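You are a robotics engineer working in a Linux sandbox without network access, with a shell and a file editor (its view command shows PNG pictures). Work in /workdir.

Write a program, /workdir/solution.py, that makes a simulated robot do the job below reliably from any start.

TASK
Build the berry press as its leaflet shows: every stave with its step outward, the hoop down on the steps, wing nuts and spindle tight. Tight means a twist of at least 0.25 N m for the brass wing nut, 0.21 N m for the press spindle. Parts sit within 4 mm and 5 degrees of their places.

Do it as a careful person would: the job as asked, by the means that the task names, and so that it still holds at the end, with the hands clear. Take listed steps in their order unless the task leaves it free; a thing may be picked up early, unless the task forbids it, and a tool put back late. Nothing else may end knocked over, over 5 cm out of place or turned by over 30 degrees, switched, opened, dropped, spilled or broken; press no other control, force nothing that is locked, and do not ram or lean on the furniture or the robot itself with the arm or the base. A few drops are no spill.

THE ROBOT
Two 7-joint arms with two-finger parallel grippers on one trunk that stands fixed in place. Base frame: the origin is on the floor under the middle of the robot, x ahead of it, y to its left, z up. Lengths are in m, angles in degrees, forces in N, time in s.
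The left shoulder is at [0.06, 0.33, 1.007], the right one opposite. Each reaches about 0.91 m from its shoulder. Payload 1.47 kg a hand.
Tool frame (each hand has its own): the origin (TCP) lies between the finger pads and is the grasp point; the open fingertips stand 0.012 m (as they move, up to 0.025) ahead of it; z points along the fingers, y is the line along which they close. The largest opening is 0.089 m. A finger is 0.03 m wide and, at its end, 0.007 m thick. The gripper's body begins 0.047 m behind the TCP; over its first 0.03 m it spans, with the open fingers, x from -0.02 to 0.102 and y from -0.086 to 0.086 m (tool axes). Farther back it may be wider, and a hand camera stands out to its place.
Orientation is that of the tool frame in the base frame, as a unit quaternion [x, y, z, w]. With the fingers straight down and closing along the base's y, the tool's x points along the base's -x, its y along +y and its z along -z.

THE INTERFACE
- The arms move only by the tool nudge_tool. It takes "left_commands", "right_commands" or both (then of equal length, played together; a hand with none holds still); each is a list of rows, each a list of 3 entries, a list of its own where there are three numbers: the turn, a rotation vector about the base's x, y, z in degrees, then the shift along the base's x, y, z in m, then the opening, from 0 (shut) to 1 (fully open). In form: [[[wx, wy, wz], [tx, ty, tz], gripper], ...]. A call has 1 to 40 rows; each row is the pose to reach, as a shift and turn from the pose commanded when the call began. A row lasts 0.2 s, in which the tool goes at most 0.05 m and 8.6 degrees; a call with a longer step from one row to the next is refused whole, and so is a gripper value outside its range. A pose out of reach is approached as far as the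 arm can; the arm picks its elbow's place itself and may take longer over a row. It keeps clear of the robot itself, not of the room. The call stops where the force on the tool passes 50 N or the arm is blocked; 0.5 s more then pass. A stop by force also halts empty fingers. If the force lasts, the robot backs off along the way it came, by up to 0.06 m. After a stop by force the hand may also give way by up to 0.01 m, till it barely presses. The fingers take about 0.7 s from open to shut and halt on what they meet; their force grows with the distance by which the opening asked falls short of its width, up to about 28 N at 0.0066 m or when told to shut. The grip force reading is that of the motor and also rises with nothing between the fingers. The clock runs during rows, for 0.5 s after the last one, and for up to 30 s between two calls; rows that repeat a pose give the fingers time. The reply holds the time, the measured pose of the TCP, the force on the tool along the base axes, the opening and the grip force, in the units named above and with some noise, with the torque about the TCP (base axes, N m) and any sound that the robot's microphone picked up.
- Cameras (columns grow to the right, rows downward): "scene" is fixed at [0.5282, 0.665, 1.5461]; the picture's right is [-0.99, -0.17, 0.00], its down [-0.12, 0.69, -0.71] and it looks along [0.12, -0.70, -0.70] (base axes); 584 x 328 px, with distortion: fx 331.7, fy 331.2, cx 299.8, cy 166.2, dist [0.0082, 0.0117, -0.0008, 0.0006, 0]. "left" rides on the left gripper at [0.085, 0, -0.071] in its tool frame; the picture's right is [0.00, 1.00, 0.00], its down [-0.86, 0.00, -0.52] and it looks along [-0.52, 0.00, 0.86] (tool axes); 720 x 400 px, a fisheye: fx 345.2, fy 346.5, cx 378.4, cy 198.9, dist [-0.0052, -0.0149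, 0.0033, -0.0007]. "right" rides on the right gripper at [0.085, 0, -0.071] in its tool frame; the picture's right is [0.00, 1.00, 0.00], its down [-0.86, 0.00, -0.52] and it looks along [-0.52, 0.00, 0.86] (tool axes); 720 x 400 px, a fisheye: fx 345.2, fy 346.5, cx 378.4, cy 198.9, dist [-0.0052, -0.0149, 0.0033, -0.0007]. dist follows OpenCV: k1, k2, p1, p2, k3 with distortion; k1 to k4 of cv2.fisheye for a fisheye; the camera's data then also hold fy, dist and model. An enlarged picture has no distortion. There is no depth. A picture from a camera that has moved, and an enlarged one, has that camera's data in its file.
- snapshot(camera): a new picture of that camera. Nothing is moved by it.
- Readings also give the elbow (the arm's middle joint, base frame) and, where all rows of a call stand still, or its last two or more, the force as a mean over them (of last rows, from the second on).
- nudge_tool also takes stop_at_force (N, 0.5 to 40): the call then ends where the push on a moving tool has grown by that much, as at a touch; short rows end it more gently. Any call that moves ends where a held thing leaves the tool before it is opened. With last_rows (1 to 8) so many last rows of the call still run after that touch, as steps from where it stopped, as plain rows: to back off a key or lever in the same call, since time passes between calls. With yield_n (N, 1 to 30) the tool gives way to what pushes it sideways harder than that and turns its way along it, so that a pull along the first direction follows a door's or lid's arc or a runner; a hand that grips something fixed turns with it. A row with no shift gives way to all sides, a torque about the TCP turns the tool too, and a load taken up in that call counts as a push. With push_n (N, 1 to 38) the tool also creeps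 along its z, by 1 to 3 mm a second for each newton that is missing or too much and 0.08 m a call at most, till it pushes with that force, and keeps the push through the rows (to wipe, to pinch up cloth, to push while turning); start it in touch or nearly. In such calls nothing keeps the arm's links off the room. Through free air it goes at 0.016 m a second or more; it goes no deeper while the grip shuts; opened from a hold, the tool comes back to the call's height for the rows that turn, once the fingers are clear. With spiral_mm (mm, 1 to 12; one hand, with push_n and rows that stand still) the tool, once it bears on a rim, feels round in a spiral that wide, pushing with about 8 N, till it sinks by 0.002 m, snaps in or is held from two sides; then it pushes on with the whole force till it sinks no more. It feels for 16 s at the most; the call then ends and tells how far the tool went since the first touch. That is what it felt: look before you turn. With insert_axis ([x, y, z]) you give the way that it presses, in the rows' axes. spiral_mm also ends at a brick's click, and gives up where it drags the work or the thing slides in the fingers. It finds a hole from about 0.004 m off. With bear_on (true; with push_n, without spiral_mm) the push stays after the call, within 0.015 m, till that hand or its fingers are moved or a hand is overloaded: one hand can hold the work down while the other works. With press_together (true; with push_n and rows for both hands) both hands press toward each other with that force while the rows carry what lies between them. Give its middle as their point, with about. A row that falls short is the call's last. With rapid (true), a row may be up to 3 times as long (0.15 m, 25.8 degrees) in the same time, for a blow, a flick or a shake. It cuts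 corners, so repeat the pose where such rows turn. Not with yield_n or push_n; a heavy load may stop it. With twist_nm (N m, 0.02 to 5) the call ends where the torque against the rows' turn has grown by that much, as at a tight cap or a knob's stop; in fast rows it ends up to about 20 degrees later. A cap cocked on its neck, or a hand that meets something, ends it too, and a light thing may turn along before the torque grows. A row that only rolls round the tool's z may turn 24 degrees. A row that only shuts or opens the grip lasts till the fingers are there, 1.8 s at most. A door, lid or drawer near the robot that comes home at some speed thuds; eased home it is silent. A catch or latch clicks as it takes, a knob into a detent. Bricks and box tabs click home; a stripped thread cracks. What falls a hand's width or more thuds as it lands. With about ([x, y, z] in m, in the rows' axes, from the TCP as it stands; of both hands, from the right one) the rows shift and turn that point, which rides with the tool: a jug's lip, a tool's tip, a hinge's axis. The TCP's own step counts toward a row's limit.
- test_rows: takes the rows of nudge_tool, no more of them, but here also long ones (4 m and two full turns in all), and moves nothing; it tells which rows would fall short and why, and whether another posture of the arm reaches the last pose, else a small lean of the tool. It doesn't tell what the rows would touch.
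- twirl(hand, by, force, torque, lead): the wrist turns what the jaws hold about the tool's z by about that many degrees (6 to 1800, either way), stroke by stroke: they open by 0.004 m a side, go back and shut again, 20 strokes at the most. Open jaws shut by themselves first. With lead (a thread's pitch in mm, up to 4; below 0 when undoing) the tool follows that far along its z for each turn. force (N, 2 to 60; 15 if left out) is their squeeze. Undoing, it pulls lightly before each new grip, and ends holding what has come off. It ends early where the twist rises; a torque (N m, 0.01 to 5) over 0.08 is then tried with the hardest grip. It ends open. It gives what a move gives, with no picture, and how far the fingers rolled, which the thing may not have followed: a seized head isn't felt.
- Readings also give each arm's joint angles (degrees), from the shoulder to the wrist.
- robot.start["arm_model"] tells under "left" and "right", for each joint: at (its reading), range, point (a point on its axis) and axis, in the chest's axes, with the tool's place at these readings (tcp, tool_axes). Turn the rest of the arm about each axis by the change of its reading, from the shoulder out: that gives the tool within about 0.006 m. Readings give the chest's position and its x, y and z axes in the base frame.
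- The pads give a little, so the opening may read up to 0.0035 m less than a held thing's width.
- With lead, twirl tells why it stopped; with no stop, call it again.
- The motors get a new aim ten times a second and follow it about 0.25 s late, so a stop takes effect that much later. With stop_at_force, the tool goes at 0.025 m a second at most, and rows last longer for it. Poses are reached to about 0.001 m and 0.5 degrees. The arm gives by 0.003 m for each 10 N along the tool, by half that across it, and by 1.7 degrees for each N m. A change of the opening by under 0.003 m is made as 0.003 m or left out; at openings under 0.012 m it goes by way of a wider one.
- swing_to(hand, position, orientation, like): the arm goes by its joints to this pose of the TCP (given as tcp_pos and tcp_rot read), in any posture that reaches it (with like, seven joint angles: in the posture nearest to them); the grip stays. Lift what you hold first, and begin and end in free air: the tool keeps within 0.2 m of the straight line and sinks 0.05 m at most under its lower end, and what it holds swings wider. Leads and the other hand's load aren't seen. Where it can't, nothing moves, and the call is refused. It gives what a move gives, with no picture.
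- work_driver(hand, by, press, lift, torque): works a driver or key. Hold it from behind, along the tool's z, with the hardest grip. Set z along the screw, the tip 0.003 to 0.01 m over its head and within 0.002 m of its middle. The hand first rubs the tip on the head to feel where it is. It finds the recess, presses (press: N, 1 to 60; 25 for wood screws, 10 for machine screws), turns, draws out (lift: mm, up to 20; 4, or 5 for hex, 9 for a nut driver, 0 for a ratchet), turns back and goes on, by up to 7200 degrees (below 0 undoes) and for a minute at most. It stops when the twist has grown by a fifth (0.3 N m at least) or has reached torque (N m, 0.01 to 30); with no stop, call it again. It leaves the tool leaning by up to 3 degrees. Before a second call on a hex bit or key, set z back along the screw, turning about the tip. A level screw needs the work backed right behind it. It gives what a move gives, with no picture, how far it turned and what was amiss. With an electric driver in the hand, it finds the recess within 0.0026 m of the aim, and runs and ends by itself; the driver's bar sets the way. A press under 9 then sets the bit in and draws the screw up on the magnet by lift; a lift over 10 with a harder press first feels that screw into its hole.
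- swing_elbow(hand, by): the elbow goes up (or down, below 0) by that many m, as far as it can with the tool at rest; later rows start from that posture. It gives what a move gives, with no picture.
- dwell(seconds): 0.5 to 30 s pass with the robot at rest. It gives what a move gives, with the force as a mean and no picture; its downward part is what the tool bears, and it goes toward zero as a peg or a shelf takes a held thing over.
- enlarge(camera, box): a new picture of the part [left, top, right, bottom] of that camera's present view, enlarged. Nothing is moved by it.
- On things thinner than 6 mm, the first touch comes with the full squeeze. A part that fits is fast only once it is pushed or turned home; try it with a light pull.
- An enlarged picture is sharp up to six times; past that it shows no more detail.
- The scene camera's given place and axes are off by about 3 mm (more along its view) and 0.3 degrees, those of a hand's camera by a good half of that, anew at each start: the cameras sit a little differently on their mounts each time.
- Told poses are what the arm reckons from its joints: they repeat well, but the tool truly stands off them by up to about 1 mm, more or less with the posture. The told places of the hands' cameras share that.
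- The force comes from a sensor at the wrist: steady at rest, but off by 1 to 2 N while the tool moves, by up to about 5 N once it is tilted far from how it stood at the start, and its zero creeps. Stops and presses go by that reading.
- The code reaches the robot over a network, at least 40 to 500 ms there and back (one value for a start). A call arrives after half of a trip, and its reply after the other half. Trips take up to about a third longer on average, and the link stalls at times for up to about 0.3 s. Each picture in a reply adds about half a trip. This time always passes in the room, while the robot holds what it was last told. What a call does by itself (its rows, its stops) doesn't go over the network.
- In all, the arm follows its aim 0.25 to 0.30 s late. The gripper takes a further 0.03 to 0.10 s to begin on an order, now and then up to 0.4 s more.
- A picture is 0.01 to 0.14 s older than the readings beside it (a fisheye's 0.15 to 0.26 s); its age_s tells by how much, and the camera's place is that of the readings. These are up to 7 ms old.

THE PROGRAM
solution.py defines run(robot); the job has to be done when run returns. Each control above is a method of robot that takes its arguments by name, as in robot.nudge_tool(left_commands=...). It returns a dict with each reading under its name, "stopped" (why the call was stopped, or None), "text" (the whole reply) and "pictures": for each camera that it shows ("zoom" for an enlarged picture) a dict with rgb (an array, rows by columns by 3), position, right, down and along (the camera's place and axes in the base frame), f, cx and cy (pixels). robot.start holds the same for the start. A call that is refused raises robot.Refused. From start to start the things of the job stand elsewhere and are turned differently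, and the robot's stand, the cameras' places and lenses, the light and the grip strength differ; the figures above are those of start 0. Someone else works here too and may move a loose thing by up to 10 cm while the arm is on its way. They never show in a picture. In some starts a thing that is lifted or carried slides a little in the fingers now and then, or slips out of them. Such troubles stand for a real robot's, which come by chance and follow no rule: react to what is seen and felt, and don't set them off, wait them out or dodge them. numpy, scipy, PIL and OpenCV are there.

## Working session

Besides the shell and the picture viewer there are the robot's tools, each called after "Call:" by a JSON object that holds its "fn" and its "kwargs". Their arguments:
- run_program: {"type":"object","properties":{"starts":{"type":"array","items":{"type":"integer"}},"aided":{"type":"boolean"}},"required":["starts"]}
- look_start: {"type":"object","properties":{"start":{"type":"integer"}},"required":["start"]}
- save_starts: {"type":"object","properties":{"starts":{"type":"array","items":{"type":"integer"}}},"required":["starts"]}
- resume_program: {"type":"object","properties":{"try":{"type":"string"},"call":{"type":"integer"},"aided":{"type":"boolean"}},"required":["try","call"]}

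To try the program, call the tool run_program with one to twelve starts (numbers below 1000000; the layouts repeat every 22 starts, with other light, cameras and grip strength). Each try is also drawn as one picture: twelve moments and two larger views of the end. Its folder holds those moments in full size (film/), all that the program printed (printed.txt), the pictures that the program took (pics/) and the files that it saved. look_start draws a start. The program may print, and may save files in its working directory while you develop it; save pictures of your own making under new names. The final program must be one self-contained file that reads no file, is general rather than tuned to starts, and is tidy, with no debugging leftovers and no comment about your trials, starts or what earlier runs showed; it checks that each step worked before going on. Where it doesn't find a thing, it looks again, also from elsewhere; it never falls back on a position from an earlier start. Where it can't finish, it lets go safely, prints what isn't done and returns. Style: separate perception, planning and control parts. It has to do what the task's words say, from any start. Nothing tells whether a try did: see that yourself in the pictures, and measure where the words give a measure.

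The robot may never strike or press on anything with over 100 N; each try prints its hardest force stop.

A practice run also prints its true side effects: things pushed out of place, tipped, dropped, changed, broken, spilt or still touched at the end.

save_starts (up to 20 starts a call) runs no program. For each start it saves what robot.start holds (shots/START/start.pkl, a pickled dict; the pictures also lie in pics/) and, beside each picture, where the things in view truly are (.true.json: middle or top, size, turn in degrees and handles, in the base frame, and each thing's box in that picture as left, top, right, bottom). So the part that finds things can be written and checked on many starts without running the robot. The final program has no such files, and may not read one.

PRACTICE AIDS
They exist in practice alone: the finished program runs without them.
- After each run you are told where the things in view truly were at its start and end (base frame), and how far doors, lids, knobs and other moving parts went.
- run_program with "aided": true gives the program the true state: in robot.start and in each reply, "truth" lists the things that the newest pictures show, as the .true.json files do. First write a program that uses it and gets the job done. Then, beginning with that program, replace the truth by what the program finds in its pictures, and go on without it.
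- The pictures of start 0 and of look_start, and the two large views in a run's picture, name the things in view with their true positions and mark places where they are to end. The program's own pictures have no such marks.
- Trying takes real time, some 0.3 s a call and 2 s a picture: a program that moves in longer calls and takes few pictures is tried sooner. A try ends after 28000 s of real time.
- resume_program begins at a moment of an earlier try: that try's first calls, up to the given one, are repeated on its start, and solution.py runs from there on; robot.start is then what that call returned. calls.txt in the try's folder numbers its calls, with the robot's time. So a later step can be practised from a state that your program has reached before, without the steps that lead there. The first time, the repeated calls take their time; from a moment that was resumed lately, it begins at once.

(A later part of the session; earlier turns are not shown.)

```bash
cd /workdir && ls && wc -l src/*.py dev/*.py && cat dev/lg.sh
```

```text
build.sh
dev
mont.py
pics
runs
shots
solution.py
src
start0
tmp
   242 src/10_geometry.py
   156 src/20_kit.py
   190 src/30_perception.py
   218 src/32_search.py
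    81 src/40_arm.py
   273 src/42_planner.py
   102 src/50_control.py
   196 src/60_job.py
    35 dev/base0.py
    14 dev/det.py
    92 dev/dv.py
    96 dev/kit_parametric.py
    61 dev/meas.py
    33 dev/plan.py
     3 dev/state.py
    10 dev/t1.py
    12 dev/t2.py
    39 dev/t3.py
    43 dev/t_survey.py
    49 dev/trace.py
  1945 total
#!/bin/bash
# lg.sh RUN from to
f=$(ls -d /workdir/runs/$1*|head -1)/log.txt
awk -v a=$2 -v b=${3:-99999} '/^#/{n=substr($1,2)+0} n>=a&&n<=b' $f | grep -v "^#[0-9]* look" | sed "s/ nudge//; s/{'stop_at_force': \([0-9.]*\)}/g\1/; s/the force on the tool changed by as much as w/TOUCH/" | if [ -z "$M" ]; then sed 's/ M [-0-9. ]*w/ w/'; else cat; fi | cut -c1-${W:-165}
```

```bash
cd /workdir && cat src/10_geometry.py src/20_kit.py
```

```text
"""Builds the berry press as its leaflet shows.

The file has five parts: geometry and the shapes of the kit, perception, planning, control, and the job itself.
Lengths are in metres and angles in degrees; a pose is a 4 x 4 matrix.
"""
import collections
import copy
import functools
import itertools

import cv2
import numpy as np
from scipy.spatial import ConvexHull
from scipy.spatial.transform import Rotation

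# ======================================================================================================================
# Geometry
# ======================================================================================================================

X, Y, Z = np.eye(3)
MM = 0.001
TABLE = 0.74
norm = np.linalg.norm


def unit(vector):
    return vector / (norm(vector, axis=-1, keepdims=True) + 1e-12)


def turn(vector):
    """Pose that turns about the origin by a rotation vector."""
    pose = np.eye(4)
    pose[:3, :3] = cv2.Rodrigues(np.radians(np.asarray(vector, float)))[0]
    return pose


def shift(vector):
    pose = np.eye(4)
    pose[:3, 3] = vector
    return pose


def frame(origin, y_axis, z_axis):
    """Pose with the given z axis, and its y axis as near to the given one as can be."""
    z_axis = unit(np.asarray(z_axis, float))
    x_axis = unit(np.cross(y_axis, z_axis))
    pose = shift(origin)
    pose[:3, :3] = np.column_stack([x_axis, np.cross(z_axis, x_axis), z_axis])
    return pose


def inverse(pose):
    back = np.eye(4)
    back[:3, :3] = pose[:3, :3].T
    back[:3, 3] = -pose[:3, 3] @ pose[:3, :3]
    return back


def apply(pose, points):
    return np.asarray(points, float) @ pose[:3, :3].T + pose[:3, 3]


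def rotation_between(start, end):
    """Rotation vector, in base axes, that takes one pose's orientation to another's."""
    return Rotation.from_matrix(end[:3, :3] @ start[:3, :3].T).as_rotvec(degrees=True)


def displaced(pose, rotation, offset):
    """The pose turned about its own origin and shifted, both in base axes."""
    moved = turn(rotation) @ pose
    moved[:3, 3] = pose[:3, 3] + offset
    return moved


def interpolate(start, end, step, angle=7.5):
    """Poses from just after `start` up to `end`, no farther apart than the given step and angle."""
    rotation, offset = rotation_between(start, end), end[:3, 3] - start[:3, 3]
    count = int(max(norm(offset) / step, norm(rotation) / angle)) + 1
    return [displaced(start, rotation * k / count, offset * k / count) for k in range(1, count + 1)]


def apart(first, second):
    return norm(first[:3, 3] - second[:3, 3])


def lifted(pose, height):
    return shift(Z * height) @ pose


def bearing(angle):
    return np.array([np.cos(np.radians(angle)), np.sin(np.radians(angle)), 0.0])


def heading(vector):
    return np.degrees(np.arctan2(vector[1], vector[0]))


def angle_between(first, second):
    return np.degrees(np.arccos(np.clip(unit(first) @ unit(second), -1, 1)))


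def wrapped(angle, period=360):
    return (angle + period / 2) % period - period / 2


def ramp(value, zero, one):
    return np.clip((value - zero) / (one - zero), 0, 1)


def levelled(pose):
    """The pose with its z axis set upright."""
    return frame(pose[:3, 3], pose[:3, 1], Z)


def circle(radius, z=0.0, sides=32, phase=0.0):
    angles = np.radians(phase + np.arange(sides) * 360 / sides)
    return np.column_stack([radius * np.cos(angles), radius * np.sin(angles), np.full(sides, z)])


def lathe(*profile):
    """Corners of a round body about the z axis, from (radius, z) pairs."""
    return np.vstack([circle(radius, z) for radius, z in profile])


def cylinder(radius, low, high):
    return lathe((radius, low), (radius, high))


def box(xs, ys, zs):
    return np.array(list(itertools.product(xs, ys, zs)), float)


def wall(inner, outer, low, high, sides, phase=0.0):
    """The convex pieces of a ring about the z axis."""
    rings = [circle(radius, z, sides, phase) for radius in (inner, outer) for z in (low, high)]
    return [np.vstack([ring[[k - 1, k]] for ring in rings]) for k in range(sides)]


def disc(radius):
    return cv2.getStructuringElement(cv2.MORPH_ELLIPSE, (2 * radius + 1,) * 2)


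class Solid:
    """A convex body: its face planes, its edges with the normals on either side, and its surface triangles."""

    def __init__(self, corners):
        hull = ConvexHull(corners)
        self.corners = corners[hull.vertices]
        self.centre = self.corners.mean(0)
        self.radius = norm(self.corners - self.centre, axis=1).max()
        self.planes = hull.equations[np.unique(hull.equations.round(6), axis=0, return_index=True)[1]]
        self.triangles = corners[hull.simplices]
        self.edges = []
        normals = hull.equations[:, :3]
        for face, neighbours in enumerate(hull.neighbors):
            for corner, other in enumerate(neighbours):
                if face < other and normals[face] @ normals[other] < 0.9999:
                    start, end = corners[np.delete(hull.simplices[face], corner)]
                    self.edges.append((start, end, normals[face], normals[other]))

    def distance(self, points):
        return (points @ self.planes[:, :3].T + self.planes[:, 3]).max(1)

    def hides(self, points, eye, margin):
        """Whether the body, grown by the margin, lies between each point and the eye."""
        at_point = points @ self.planes[:, :3].T + self.planes[:, 3] - margin
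        slope = self.planes[:, :3] @ eye + self.planes[:, 3] - margin - at_point
        crossing = -at_point / np.where(slope == 0, 1e-12, slope)
        enter = np.where(slope < 0, crossing, 0).max(1)
        leave = np.where(slope >= 0, crossing, 1).min(1)
        return np.maximum(enter, 0) < np.minimum(leave, 1)


class Shape:
    """A rigid part: convex bodies plus marks, which are closed outlines on a face. Sizes are given in millimetres.

    `points` are spaced along its edges for matching with pictures, `skin` over its surface for keeping clear of it.
    Bodies listed as `plain` take up room but show no edge worth matching.
    """

    def __init__(self, bodies, marks=(), plain=(), spacing=3.0, pores=2.0):
        self.solids = [Solid(np.asarray(corners, float) * MM) for corners in [*bodies, *plain]]
        samples = []
        for solid in self.solids[:len(bodies)]:
            own = np.vstack([self._sample(*edge, spacing * MM) for edge in solid.edges])
            for other in self.solids:
                if other is not solid:
                    own = own[other.distance(own[:, :3]) > 1e-5]
            samples.append(own)
        for outline, facing in marks:
            samples += [self._sample(start * MM, end * MM, facing, -facing * 0, spacing * MM)
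                        for start, end in zip(outline, np.roll(outline, -1, 0))]
        self.points, self.tangents, self.normals, self.other_normals = np.split(np.vstack(samples), 4, axis=1)
        self.sharp = (self.normals * self.other_normals).sum(1) < 0.8
        self.corners = np.vstack([solid.corners for solid in self.solids])
        self.centres = np.array([solid.centre for solid in self.solids])
        self.radii = np.array([solid.radius for solid in self.solids])
        self.middle = (self.corners.min(0) + self.corners.max(0)) / 2
        self.skin = self._cover(pores * MM)

    @staticmethod
    def _sample(start, end, normal, other_normal, spacing):
        count = max(1, int(round(norm(end - start) / spacing)))
        points = start + (np.arange(count)[:, None] + 0.5) / count * (end - start)
        return np.hstack([points, np.tile([*unit(end - start), *normal, *other_normal], (count, 1))])

    def _cover(self, spacing):
        points = [self.corners]
        for a, b, c in np.vstack([solid.triangles for solid in self.solids]):
            steps = np.linspace(0, 1, int(max(norm(b - a), norm(c - a)) / spacing) + 2)
            u, v = (grid.reshape(-1, 1) for grid in np.meshgrid(steps, steps))
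            points.append((a + u * (b - a) + v * (c - a))[(u + v)[:, 0] < 1.001])
        points = np.vstack(points)
        return points[np.unique(np.round(points / spacing) @ [1, 1e3, 1e6], return_index=True)[1]]

    def distance(self, points):
        return np.min([solid.distance(points) for solid in self.solids], axis=0)

    def contains(self, points):
        """Whether any of the points lies inside."""
        near = (points ** 2).sum(1) - 2 * self.centres @ points.T < (self.radii ** 2 - (self.centres ** 2).sum(1))[:, None]
        return any((solid.distance(points[within]) < 0).any() for solid, within in zip(self.solids, near))

    def outline(self, eye):
        """Which edge points make a contour or a crease for an eye in the part's frame."""
        sight = eye - self.points
        first, second = (self.normals * sight).sum(1) > 0, (self.other_normals * sight).sum(1) > 0
        seen = np.flatnonzero((first != second) | (self.sharp & first))
        return seen[~self.hides(self.points[seen], eye, -0.05 * MM)]

    def hides(self, points, eye, margin):
        hidden = np.zeros(len(points), bool)
        toward = self.centres - eye
        along = toward @ unit(points - eye).T
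        in_line = (toward ** 2).sum(1)[:, None] - along ** 2 < (self.radii[:, None] + 2 * abs(margin)) ** 2
        for k in np.flatnonzero(in_line.any(1)):
            near = in_line[k] & ~hidden
            if near.any() and self.solids[k].distance(eye[None])[0] > margin:
                hidden[near] = self.solids[k].hides(points[near], eye, margin)
        return hidden


# ======================================================================================================================
# The kit and the gripper (the shapes are given in millimetres)
# ======================================================================================================================

class Kind:
    """A kind of part.

    `paint` maps a colour to points inside the part that show it. `rests` are the turns from upright to the ways in
    which it can lie. It looks the same every `period` degrees about its z axis (0: it is round). Each of its `grips`
    is the point between the pads, the line along which they close, the part's width there, and a cost.
    """

    def __init__(self, name, shape, paint, period=360, rests=(), grips=(), flips=False):
        self.name, self.shape, self.period = name, shape, period
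        self.paint = {colour: np.asarray(points, float) * MM for colour, points in paint.items()}
        self.rests = [self._resting(turn(rotation)) for rotation in [Z * 0, *rests]]
        self.twins = [turn(Z * angle) for angle in range(0, 360, period or 30)]
        if flips:
            self.twins += [shift(2 * shape.middle) @ turn(X * 180) @ twin for twin in self.twins]
        self.grips = [(np.asarray(point, float) * MM, line, width * MM, cost) for point, line, width, cost in grips]

    def _resting(self, turned):
        middle = apply(turned, self.shape.middle)
        return shift([-middle[0], -middle[1], TABLE - apply(turned, self.shape.corners)[:, 2].min()]) @ turned


def dotted(start, end, count=6):
    return np.linspace(start, end, count)


def pan_kind():
    """Origin on the table under its middle; the rods stand on the x axis, the spout points along -y."""
    corner = 1 / np.cos(np.radians(15))
    dish = [cylinder(99, 0, 12), *wall(58.3 * corner, 80.6 * corner, 12, 37.7, 12), *wall(96, 100, 12, 29.3, 15, 90)]
    lugs = [box((side * 94, side * 125.6), (-13.5, 13.5), (6, 27.9)) for side in (-1, 1)]
    rods = [cylinder(4, 27.9, 147) + X * side * 112 for side in (-1, 1)]
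    threads = [lathe((3.7, 147), (3.7, 169.8), (2.8, 171)) + X * side * 112 for side in (-1, 1)]
    spout = np.vstack([box((-21, 21), [-92], (6, 28)), box((-11, 11), [-119], (6, 17))])
    wedge = np.array([[63.3, -2.7, 37.7], [77.7, -6.5, 37.7], [77.7, 6.5, 37.7], [63.3, 2.7, 37.7]])
    marks = [circle(radius * corner, 37.7, 12) for radius in (58.3, 80.6)] + [circle(radius, 29.3, 30, 90) for radius in (94.8, 99.2)]
    marks += [apply(turn(Z * angle), wedge) for angle in range(0, 360, 30)]
    shape = Shape([*lugs, *threads], [(mark, Z) for mark in marks], [*dish, spout, *rods], spacing=4)
    return Kind("pan", shape, {"red": [*circle(90, 25, 12), *box((-5, 0, 5), (-106, -110, -114), [15])]},
                grips=[(bearing(angle) * 69.4 + Z * 30, bearing(angle), 22.5, 0) for angle in range(15, 360, 30)])


def stave_kind():
    """Origin in the middle of its foot; the step faces +y."""
    upper = np.vstack([box((-12.5, 12.5), (-7, 1), (83, 93)), box((-12.5, 12.5), (-7, -3.5), [105])])
    return Kind("stave", Shape([box((-12.5, 12.5), (-7, 7), (0, 83)), upper]), {"wood": dotted([0, 0, 35], [0, -4, 98])},
                rests=[X * 90, X * -90, Y * 90, Y * -90],
                grips=[([0, 0, 71], Y, 14, 0), ([0, 0, 52], Y, 14, 1.5), ([0, 0, 71], X, 25, 2), ([0, 0, 52], X, 25, 2.5)])


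def rack_kind():
    return Kind("rack", Shape([box((-55, 55), (-70, 70), (0, 23.5))], spacing=4), {"wood": box((-48, 0, 48), (-62, 0, 62), [21])}, 180)


def hoop_kind():
    marks = [(circle(radius, z, 96), facing) for radius in (72, 74.5) for z, facing in ((16, Z), (0, -Z))]
    shape = Shape([], marks, wall(72.5, 75, 0.2, 15.8, 24, 7.5), spacing=5)
    return Kind("hoop", shape, {"steel": circle(73.2, 15.5, 24)}, 0, grips=[([73.2, 0, 12], X, 4, 0)])


def plate_kind():
    shape = Shape([cylinder(56.8, 0, 14), cylinder(22, 14, 18), cylinder(12, 18, 51.7)])
    return Kind("plate", shape, {"red": dotted(Z * 18, Z * 50), "wood": circle(42, 13, 10)}, 0, [X * 140], [(Z * 47, Y, 24, 0)])


def tube_kind():
    shape = Shape([cylinder(8.85, 0, 101)], [(circle(5.6, 101, 24), Z), (circle(5.6, 0, 24), -Z)])
    return Kind("tube", shape, {"black": dotted(Z * 8, Z * 93, 8)}, 0, [X * 90], [(Z * 90, Y, 18, 0), (Z * 70, Y, 18, 0.5)], flips=True)


def board_kind():
    shape = Shape([box((-145, 145), (-28, 28), (0, 10)), cylinder(16, 10, 48) + X * 110.5], [(circle(7.7, 48, 16) + X * 110.5, Z)], spacing=4)
    return Kind("board", shape, {"wood": box((-135, -70, 0, 70, 135), (-19, 19), [9])})


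def beam_kind():
    """Origin in the middle of its underside, its length along x."""
    marks = [(circle(8.7, 28, 24), Z), *((circle(4.65, 22, 16) + X * side * 112, Z) for side in (-1, 1))]
    shape = Shape([box((-127.8, 127.8), (-16, 16), (0, 22)), cylinder(14.8, 22, 28)], marks, spacing=4)
    paint = {"wood": box((-122, -90, -50, 50, 90, 122), (-7, 7), [18]), "brass": circle(12, 27, 8)}
    return Kind("beam", shape, paint, 180, [X * 90, Y * 177], [(Z * 13, Y, 32, 0), (Z * 14, Z, 28, 2)])


def nut_kind():
    """Origin in the middle of its seat, the wings along x."""
    wing = [(8, 3), (19, 8), (22.7, 16), (21.2, 23), (15.2, 23), (8, 13)]
    wings = [[(side * x, y, z) for x, z in wing for y in (-2, 2)] for side in (-1, 1)]
    shape = Shape([cylinder(9.9, 0, 13), *wings], [(circle(4.15, 13, 16), Z), (circle(4.15, 0, 16), -Z)], spacing=1.5)
    return Kind("wing nut", shape, {"brass": [*circle(7, 8, 6), *box((-18, -14, 14, 18), [0], [15])]}, 180, [X * 108],
                [(Z * 8.5, Y, 20, 0), (Z * 16, X, 45.5, 1.5)])


def spindle_kind():
    """Origin under its head, the shaft down the z axis, the tommy bar along x."""
    tommy = cylinder(5, -29, 29)[:, ::-1] + Z * 18
    pin = lathe((5.8, -30), (5.8, -80), (3.8, -83))
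    shape = Shape([cylinder(11.8, 0, 25.5), tommy, cylinder(6.7, -30, 0), pin], spacing=2)
    paint = {"red": box((-6, 6), [0], (5, 12, 20)), "steel": [*dotted(Z * -35, Z * -76), *box((-25, -18, 18, 25), [0], [18])]}
    return Kind("spindle", shape, paint, 180, [X * 88, X * 180], [(Z * -17, X, 14, 0), (Z * -17, Y, 14, 0.5), (Z * 18, X, 58, 1.5)])


PAN, STAVE, RACK, HOOP, PLATE = pan_kind(), stave_kind(), rack_kind(), hoop_kind(), plate_kind()
TUBE, BOARD, BEAM, NUT, SPINDLE = tube_kind(), board_kind(), beam_kind(), nut_kind(), spindle_kind()
PARTS_LIST = {PAN: 1, STAVE: 12, HOOP: 1, PLATE: 1, TUBE: 2, BEAM: 1, NUT: 2, SPINDLE: 1}
BOARD_TOP = 10 * MM
RODS = box((-112, 112), [0], [0]) * MM
POCKET_RADIUS = 69.3 * MM
RACK_SLOTS = box((-28, 28), (-48, 0, 48), [7.7]) * MM

Seat = collections.namedtuple("Seat", "name kind pose entry")


def leaflet_seats():
    """Where each part goes in the pan's frame, in the leaflet's order, and how far above that it first meets the press."""
    pockets = [turn(Z * (15 + 30 * k)) @ shift([0, POCKET_RADIUS, 0.0165]) for k in range(12)]
    return [*(Seat(f"stave {k + 1}", STAVE, pose, 0.0215) for k, pose in enumerate(pockets)),
            Seat("hoop", HOOP, shift(Z * 0.0995), 0.022),
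            Seat("plate", PLATE, shift(Z * 0.0165), 0.105),
            *(Seat(f"tube {k + 1}", TUBE, shift(rod + Z * 0.028), 0.143) for k, rod in enumerate(RODS)),
            Seat("beam", BEAM, shift(Z * 0.129), 0.042),
            *(Seat(f"wing nut {k + 1}", NUT, shift(rod + Z * 0.151), 0.02) for k, rod in enumerate(RODS)),
            Seat("spindle", SPINDLE, shift(Z * 0.157), 0.083)]


def fingertips_shape():
    """The lines that the open fingers show to their own camera, in the tool frame."""
    lines = [[(16.7, 51.4, 5), (16.7, 51.4, -30)], [(15.2, 46.5, 10.5), (15.2, 50.5, 10.5)],
             [(10, 44.4, 11), (-10, 44.4, 11)], [(-14.3, 44.4, 5), (-14.3, 44.4, -22)]]
    return Shape([], [(np.array(line) * [1, side, 1], -Z) for line in lines for side in (-1, 1)], [cylinder(1, -99, -98)], spacing=2)


def fingertip(width):
    """How far the fingertips stand ahead of the tool's origin at an opening."""
    return np.sqrt(0.0547 ** 2 - (width / 2 - 0.009) ** 2) - 0.0297


@functools.cache
def gripper_shape(opening):
    """The gripper with its camera in the tool frame, at an opening in whole millimetres."""
    half, tip = opening / 2, fingertip(opening * MM) / MM
    knuckle = min(half + 52, 86)
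    finger = [np.vstack([box((-16, 16), (half, half + 7), (tip - 46, tip - 2.5)), box((-13.5, 13.5), (half, half + 7), [tip])]),
              box((-10, 10), (half + 6, half + 12.5), (tip - 46, tip - 11)),
              np.vstack([box((-16, 16), (half, half + 16), (tip - 42, tip - 54)), box((-16, 16), (12, 28), [-47])]),
              np.vstack([box((-10, 10), [half + 16], [tip - 44]), box((-7, 7), [knuckle], (tip - 68, tip - 86)), box((-10, 10), [30], [-75])])]
    sections = [(-45, 19, 46), (-55, 22, 53), (-100, 29, 52), (-145, 37, 48)]
    body = np.vstack([box((-x * a, x * a), (-y * b, y * b), [z]) for z, x, y in sections for a, b in ((1, 0.75), (0.55, 1))])
    stalk = np.vstack([box((78, 96), (-6, 6), [-92]), box([30], (-6, 6), (-118, -136))])
    fittings = [box((-57, -25), (-22, 22), (-120, -81)), box((76, 106), (-14, 14), (-98, -65)), stalk, cylinder(44, -280, -145)]
    return Shape([part * [1, side, 1] for part in finger for side in (-1, 1)], plain=[body, *fittings], spacing=4, pores=5)
```

```bash
cd /workdir && cat src/50_control.py src/60_job.py
```

```text
# ======================================================================================================================
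# Control
# ======================================================================================================================

FULL_OPENING = 88.8 * MM
CAMERA = frame([0.085, 0, -0.071], [-0.856, 0, -0.517], [-0.517, 0, 0.856])


class Hand:
    """One arm with its gripper and camera. `load` is the thing it holds, `hold` that thing's pose in the tool frame."""

    def __init__(self, robot, side, readings):
        self.robot, self.side, self.readings = robot, side, readings
        self.arm = Arm(side, readings["chest position"])
        self.lens = robot.start["pictures"].get(side) or dict(rgb=np.zeros((400, 720)), f=345.2, cx=378.4, cy=198.9)  # RESUME
        self.mount = np.eye(4)
        self.width = FULL_OPENING
        self.load = self.hold = None
        self.aim = self.pose

    def reading(self, name):
        return np.array(self.readings[f"{self.side}_{name}"])

    @property
    def pose(self):
        return shift(self.reading("tcp_pos")) @ turn(Rotation.from_quat(self.reading("tcp_rot")).as_rotvec(degrees=True))

    @property
    def gripper(self):
        return Thing(None, self.pose, gripper_shape(int(np.clip(round(self.reading("opening") / MM), 1, 89))))

    @property
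    def points(self):
        """Points on the gripper and its load, in the tool frame."""
        own = hand_points(round(float(self.reading("opening")), 3), round(max(self.width, float(self.reading("opening"))), 3))
        return np.vstack([own, apply(self.hold, self.load.shape.skin[::3])]) if self.load else own

    def call(self, control, **arguments):
        reply = getattr(self.robot, control)(**arguments)
        self.readings.update(reply)
        if self.load:
            self.load.pose = self.pose @ self.hold
        return reply

    def play(self, poses, **options):
        """Goes through the poses, a row for each; returns why the call was stopped, if it was."""
        grip = float(np.clip(self.width / FULL_OPENING, 0, 1))
        rows = [[rotation_between(self.aim, pose).tolist(), (pose - self.aim)[:3, 3].tolist(), grip] for pose in poses]
        stopped = self.call("nudge_tool", **{f"{self.side}_commands": rows}, **options)["stopped"]
        as_told = not stopped and not options.keys() & {"yield_n", "push_n"} and apart(self.pose, poses[-1]) < 2.5 * MM
        self.aim = poses[-1] if as_told else self.pose
        return stopped

    def move(self, *targets, step=0.045, angle=7.5, **options):
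        """Goes straight from target to target and comes to rest; returns why it stopped short, if it did."""
        poses = [pose for pair in zip([self.aim, *targets], targets) for pose in interpolate(*pair, step, angle)]
        count = next((k for k, pose in enumerate(poses[:38]) if norm(rotation_between(self.aim, pose)) > 170), 38)
        if count >= len(poses):
            return self.play(poses + poses[-1:], **options)
        stopped = self.play(poses[:count], **options)
        if stopped or apart(self.pose, poses[count - 1]) > 0.03:
            return stopped or "it fell short"
        return self.move(*poses[count:], step=step, angle=angle, **options)

    def grip(self, width):
        """Sets the opening; returns what it then reads."""
        self.width = width
        self.play([self.aim] * 2)
        return float(self.reading("opening"))

    def drag(self, poses):
        """Takes a heavy load along the table in stages, after each of which the hand stops lifting or pressing it."""
        borne, sag = self.reading("ft_force")[2], 0.0
        for stage in filter(len, np.split(np.array(poses), [1, 2, 3, 5, 9, 15, 23])):
            sag += 0.6 * MM * (self.reading("ft_force")[2] - borne)
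            if self.move(*(lifted(pose, sag) for pose in stage), step=0.005):
                break
            sag = 0.0
        self.relax()

    def relax(self):
        """Gives way till the hand barely pushes."""
        self.play([self.aim] * 6, yield_n=2)

    def swing(self, pose):
        self.call("swing_to", hand=self.side, position=pose[:3, 3].tolist(), like=self.arm.posture(pose).joints.tolist(),
                  orientation=Rotation.from_matrix(pose[:3, :3]).as_quat().tolist())
        self.aim = self.pose

    def look(self, points=None):
        """An enlarged picture of the given points, or of as much as the camera shows."""
        height, width = self.lens["rgb"].shape[:2]
        middle, half = np.array([self.lens["cx"], self.lens["cy"]]), height // 2
        if points is not None:
            local = apply(inverse(self.pose @ CAMERA), points)
            pixels = middle + unit(local[:, :2]) * self.lens["f"] * np.arccos(unit(local)[:, 2:])
            middle, half = (pixels.min(0) + pixels.max(0)) / 2, int(np.clip(np.ptp(pixels, axis=0).max() / 2 + 30, 100, half))
        column, row = np.clip(middle, half, [width - half, height - half]).astype(int).tolist()
        reply = self.call("enlarge", camera=self.side, box=[column - half, row - half, column + half, row + half])
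        return View(reply["pictures"]["zoom"], self.mount, [self.gripper])


# ======================================================================================================================
# The job
# ======================================================================================================================

class Setback(Exception):
    """A step did not work out."""


class Bench:
    """The two hands, and what is known of the things on the table."""

    SURVEY = {"left": [(0.69, 0.36), (0.54, 0.27), (0.69, 0.15), (0.54, 0.05)],
              "right": [(0.54, -0.44), (0.69, -0.36), (0.54, -0.22), (0.69, -0.12)]}

    def __init__(self, robot):
        readings = dict(robot.start)
        self.hands = [Hand(robot, side, readings) for side in ("left", "right")]
        self.arms = [hand.arm for hand in self.hands]
        self.things, self.built, self.ground = [], [], None

    def all(self, kind):
        return [thing for thing in self.things if thing.kind is kind]

    @property
    def pan(self):
        return self.all(PAN)[0]

    def relief(self, *without, beside=None):
        busy = [hand.gripper for hand in self.hands if hand.load and hand.load not in without and hand is not beside]
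        return Relief(self.ground, [thing for thing in self.things if thing not in without] + busy)

    @staticmethod
    def rest_pose(hand):
        return tool_pose([0.48, 0.42 * hand.arm.sign, 1.05], 0, 10)

    @staticmethod
    def overhead(x, y):
        """Tool pose that has the camera high over a spot."""
        pose = tool_pose(Z * 0, 0, 31 + 60 * max(0, 0.69 - x))
        return shift([x, y, 1.16] - apply(pose, CAMERA[:3, 3])) @ pose

    def survey(self):
        views = []
        for hand in self.hands:
            hand.swing(self.overhead(*self.SURVEY[hand.side][0]))
        for hand in self.hands:
            own = []
            for spot in self.SURVEY[hand.side]:
                hand.move(self.overhead(*spot))
                own.append(hand.look())
            hand.move(self.rest_pose(hand))
            hand.mount = camera_mount(own)
            for view in own:
                view.pose = view.told @ hand.mount
            views += own
        self.things = find_kit(views)
        self.ground = Ground(views, self.things)

    def travel(self, hand, end):
        if apart(hand.pose, end) < 2 * MM and norm(rotation_between(hand.pose, end)) < 1:
            return
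        route = RoutePlanner(self.relief(hand.load), hand.arm, hand.points).best(hand.pose, end, hand.reading("joint angles")[6])
        if route is None:
            raise Setback("no way")
        stopped = hand.move(*route)
        if stopped or apart(hand.pose, end) > 5 * MM:
            raise Setback(f"travel: {stopped}")

    def use(self, arm):
        for hand in self.hands:
            if hand.arm is not arm and not hand.load:
                self.travel(hand, self.rest_pose(hand))
        return self.hands[self.arms.index(arm)]

    def refit(self, part, view):
        lean = 0.2 if abs(part.pose[2, 2]) > 0.995 else 4
        fit_pose(part, [view], self.things, 4 * MM, (4, 4, 0.5, lean, lean, 4))
        return likeness(part, [view], self.things)

    def pick(self, part, transfer):
        hand, grasp, before = self.use(transfer.arm), transfer.grasp, part.pose
        tool = transfer.start @ grasp.tool
        hand.width = max(0.06, grasp.opening)
        rise = self.relief().rise(apply(tool, hand_points(grasp.opening, hand.width)), 8)
        self.travel(hand, lifted(tool, max(rise, GraspPlanner.VIEWING)))
        view = hand.look(apply(part.pose, part.shape.corners))
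        if self.refit(part, view) < LEAST_LIKENESS:
            others = [thing for thing in self.things if thing is not part]
            views = []
            for dy in (-0.05, 0.05):
                self.travel(hand, self.overhead(np.clip(part.middle[0] - 0.05, 0.5, 0.7), part.middle[1] + dy))
                views.append(hand.look())
            part.pose = Search(views, part.middle - 0.25, part.middle + 0.25).find(part.kind, others, rests=part.kind.rests[:1])[0].pose
            raise Setback("moved")
        tool = part.pose @ inverse(before) @ tool
        hand.width = grasp.opening
        hand.move(lifted(tool, hand.pose[2, 3] - tool[2, 3]))
        if hand.move(tool, stop_at_force=7):
            raise Setback("the fingers met something")
        opening = hand.grip(0)
        if not -4.5 * MM < opening - grasp.width < 2 * MM:
            raise Setback("missed")
        hand.load, hand.hold = part, inverse(hand.pose) @ tool @ inverse(grasp.tool)
        hand.hold[1, 3] = inverse(grasp.tool)[1, 3]
        return hand

    def lift(self, hand):
        hand.move(lifted(hand.aim, 0.03), step=0.01)

    def release(self, hand, opening):
        hand.load = None
        hand.grip(opening)
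        hand.move(lifted(hand.aim, 0.06), step=0.02)

    def plan(self, part, ends, entry, arms=None, steepest=100, without=(), grips=None):
        return GraspPlanner(self.relief(part, *without), arms or self.arms, part.kind, entry, steepest, grips).best(part.pose, ends)

    def take(self, part, *args, **options):
        for _ in range(3):
            transfer = self.plan(part, *args, **options)
            try:
                return self.pick(part, transfer), transfer
            except Setback as setback:
                print("setback", setback)
                if str(setback) != "moved":
                    raise

    def set_down(self, hand, end, opening):
        tool = end @ inverse(hand.hold)
        self.travel(hand, lifted(tool, 0.02))
        hand.move(lifted(tool, -0.01), step=0.003, stop_at_force=4)
        self.release(hand, opening)

    def register(self, view):
        before = self.pan.pose
        score = fit_pose(self.pan, [view], self.things, 4 * MM, (4, 4, 0.5, 0.05, 0.05, 2))
        for thing in self.built:
            thing.pose = self.pan.pose @ inverse(before) @ thing.pose
        return score

    def measure(self, hand, view):
        score = fit_pose(hand.load, [view], self.things, 3 * MM, (1, 0.3, 1, 0.3, 2, 0.3), hand.pose @ shift(Z * 0.015))
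        hand.hold = inverse(hand.pose) @ hand.load.pose
        return score

    def draw_pan_near(self):
        pan, beam = self.pan, self.all(BEAM)[0]
        left, right = self.hands
        for _ in range(3):
            try:
                carry = self.plan(beam, [beam.pose], 0.06, [left.arm])
                self.pick(beam, carry)
                break
            except Setback as setback:
                print("setback", setback)
        self.lift(left)
        self.travel(left, tool_pose([0.68, 0.31, 0.92], 0 if abs(heading(left.pose[:3, 0])) < 150 else 180))
        for _ in range(3):
            pull = DragPlanner(self.relief(pan, beam), self.arms, pan, self.all(STAVE)).best(right.arm)
            if pull is None:
                break
            transfer, way = pull
            self.pick(pan, transfer)
            right.drag([pose @ inverse(right.hold) for pose in way[1:]])
            self.release(right, transfer.grasp.opening)
            right.width = FULL_OPENING
            self.travel(right, self.overhead(0.55, pan.middle[1] - 0.05))
            view = right.look()
            print(way[-1])
            pan.pose = Search([view], pan.middle - 0.25, pan.middle + 0.25).find(PAN, [thing for thing in self.things if thing is not pan])[0].pose
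            self.refit(pan, view)
        self.travel(right, self.rest_pose(right))
        relief = self.relief(beam)
        places = resting_places(BEAM, BEAM.rests[0], relief, [], left.arm.shoulder + 0.4 * X)
        end = GraspPlanner(relief, [left.arm], BEAM, 0.03).best_end(left.arm, carry.grasp, sum(itertools.islice(places, 12), []))
        self.set_down(left, end, carry.grasp.opening)

    def fit(self, seat, part):
        ends = [self.pan.pose @ seat.pose @ twin for twin in seat.kind.twins]
        hand, transfer = self.take(part, ends, seat.entry + 0.015)
        relative = inverse(self.pan.pose) @ transfer.end
        self.lift(hand)
        self.travel(hand, lifted(transfer.end, seat.entry + 0.015) @ inverse(hand.hold))
        view = hand.look()
        self.register(view)
        self.measure(hand, view)
        tool = self.pan.pose @ relative @ inverse(hand.hold)
        hand.move(lifted(tool, seat.entry + 0.005))
        hand.move(lifted(tool, -0.005), step=0.003, stop_at_force=5)
        if hand.pose[2, 3] - tool[2, 3] > 0.006:
            hand.play([hand.aim] * 3, push_n=8, spiral_mm=4, insert_axis=[0, 0, -1])
        self.release(hand, transfer.grasp.opening)
        part.pose = self.pan.pose @ relative
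        self.built.append(part)
```

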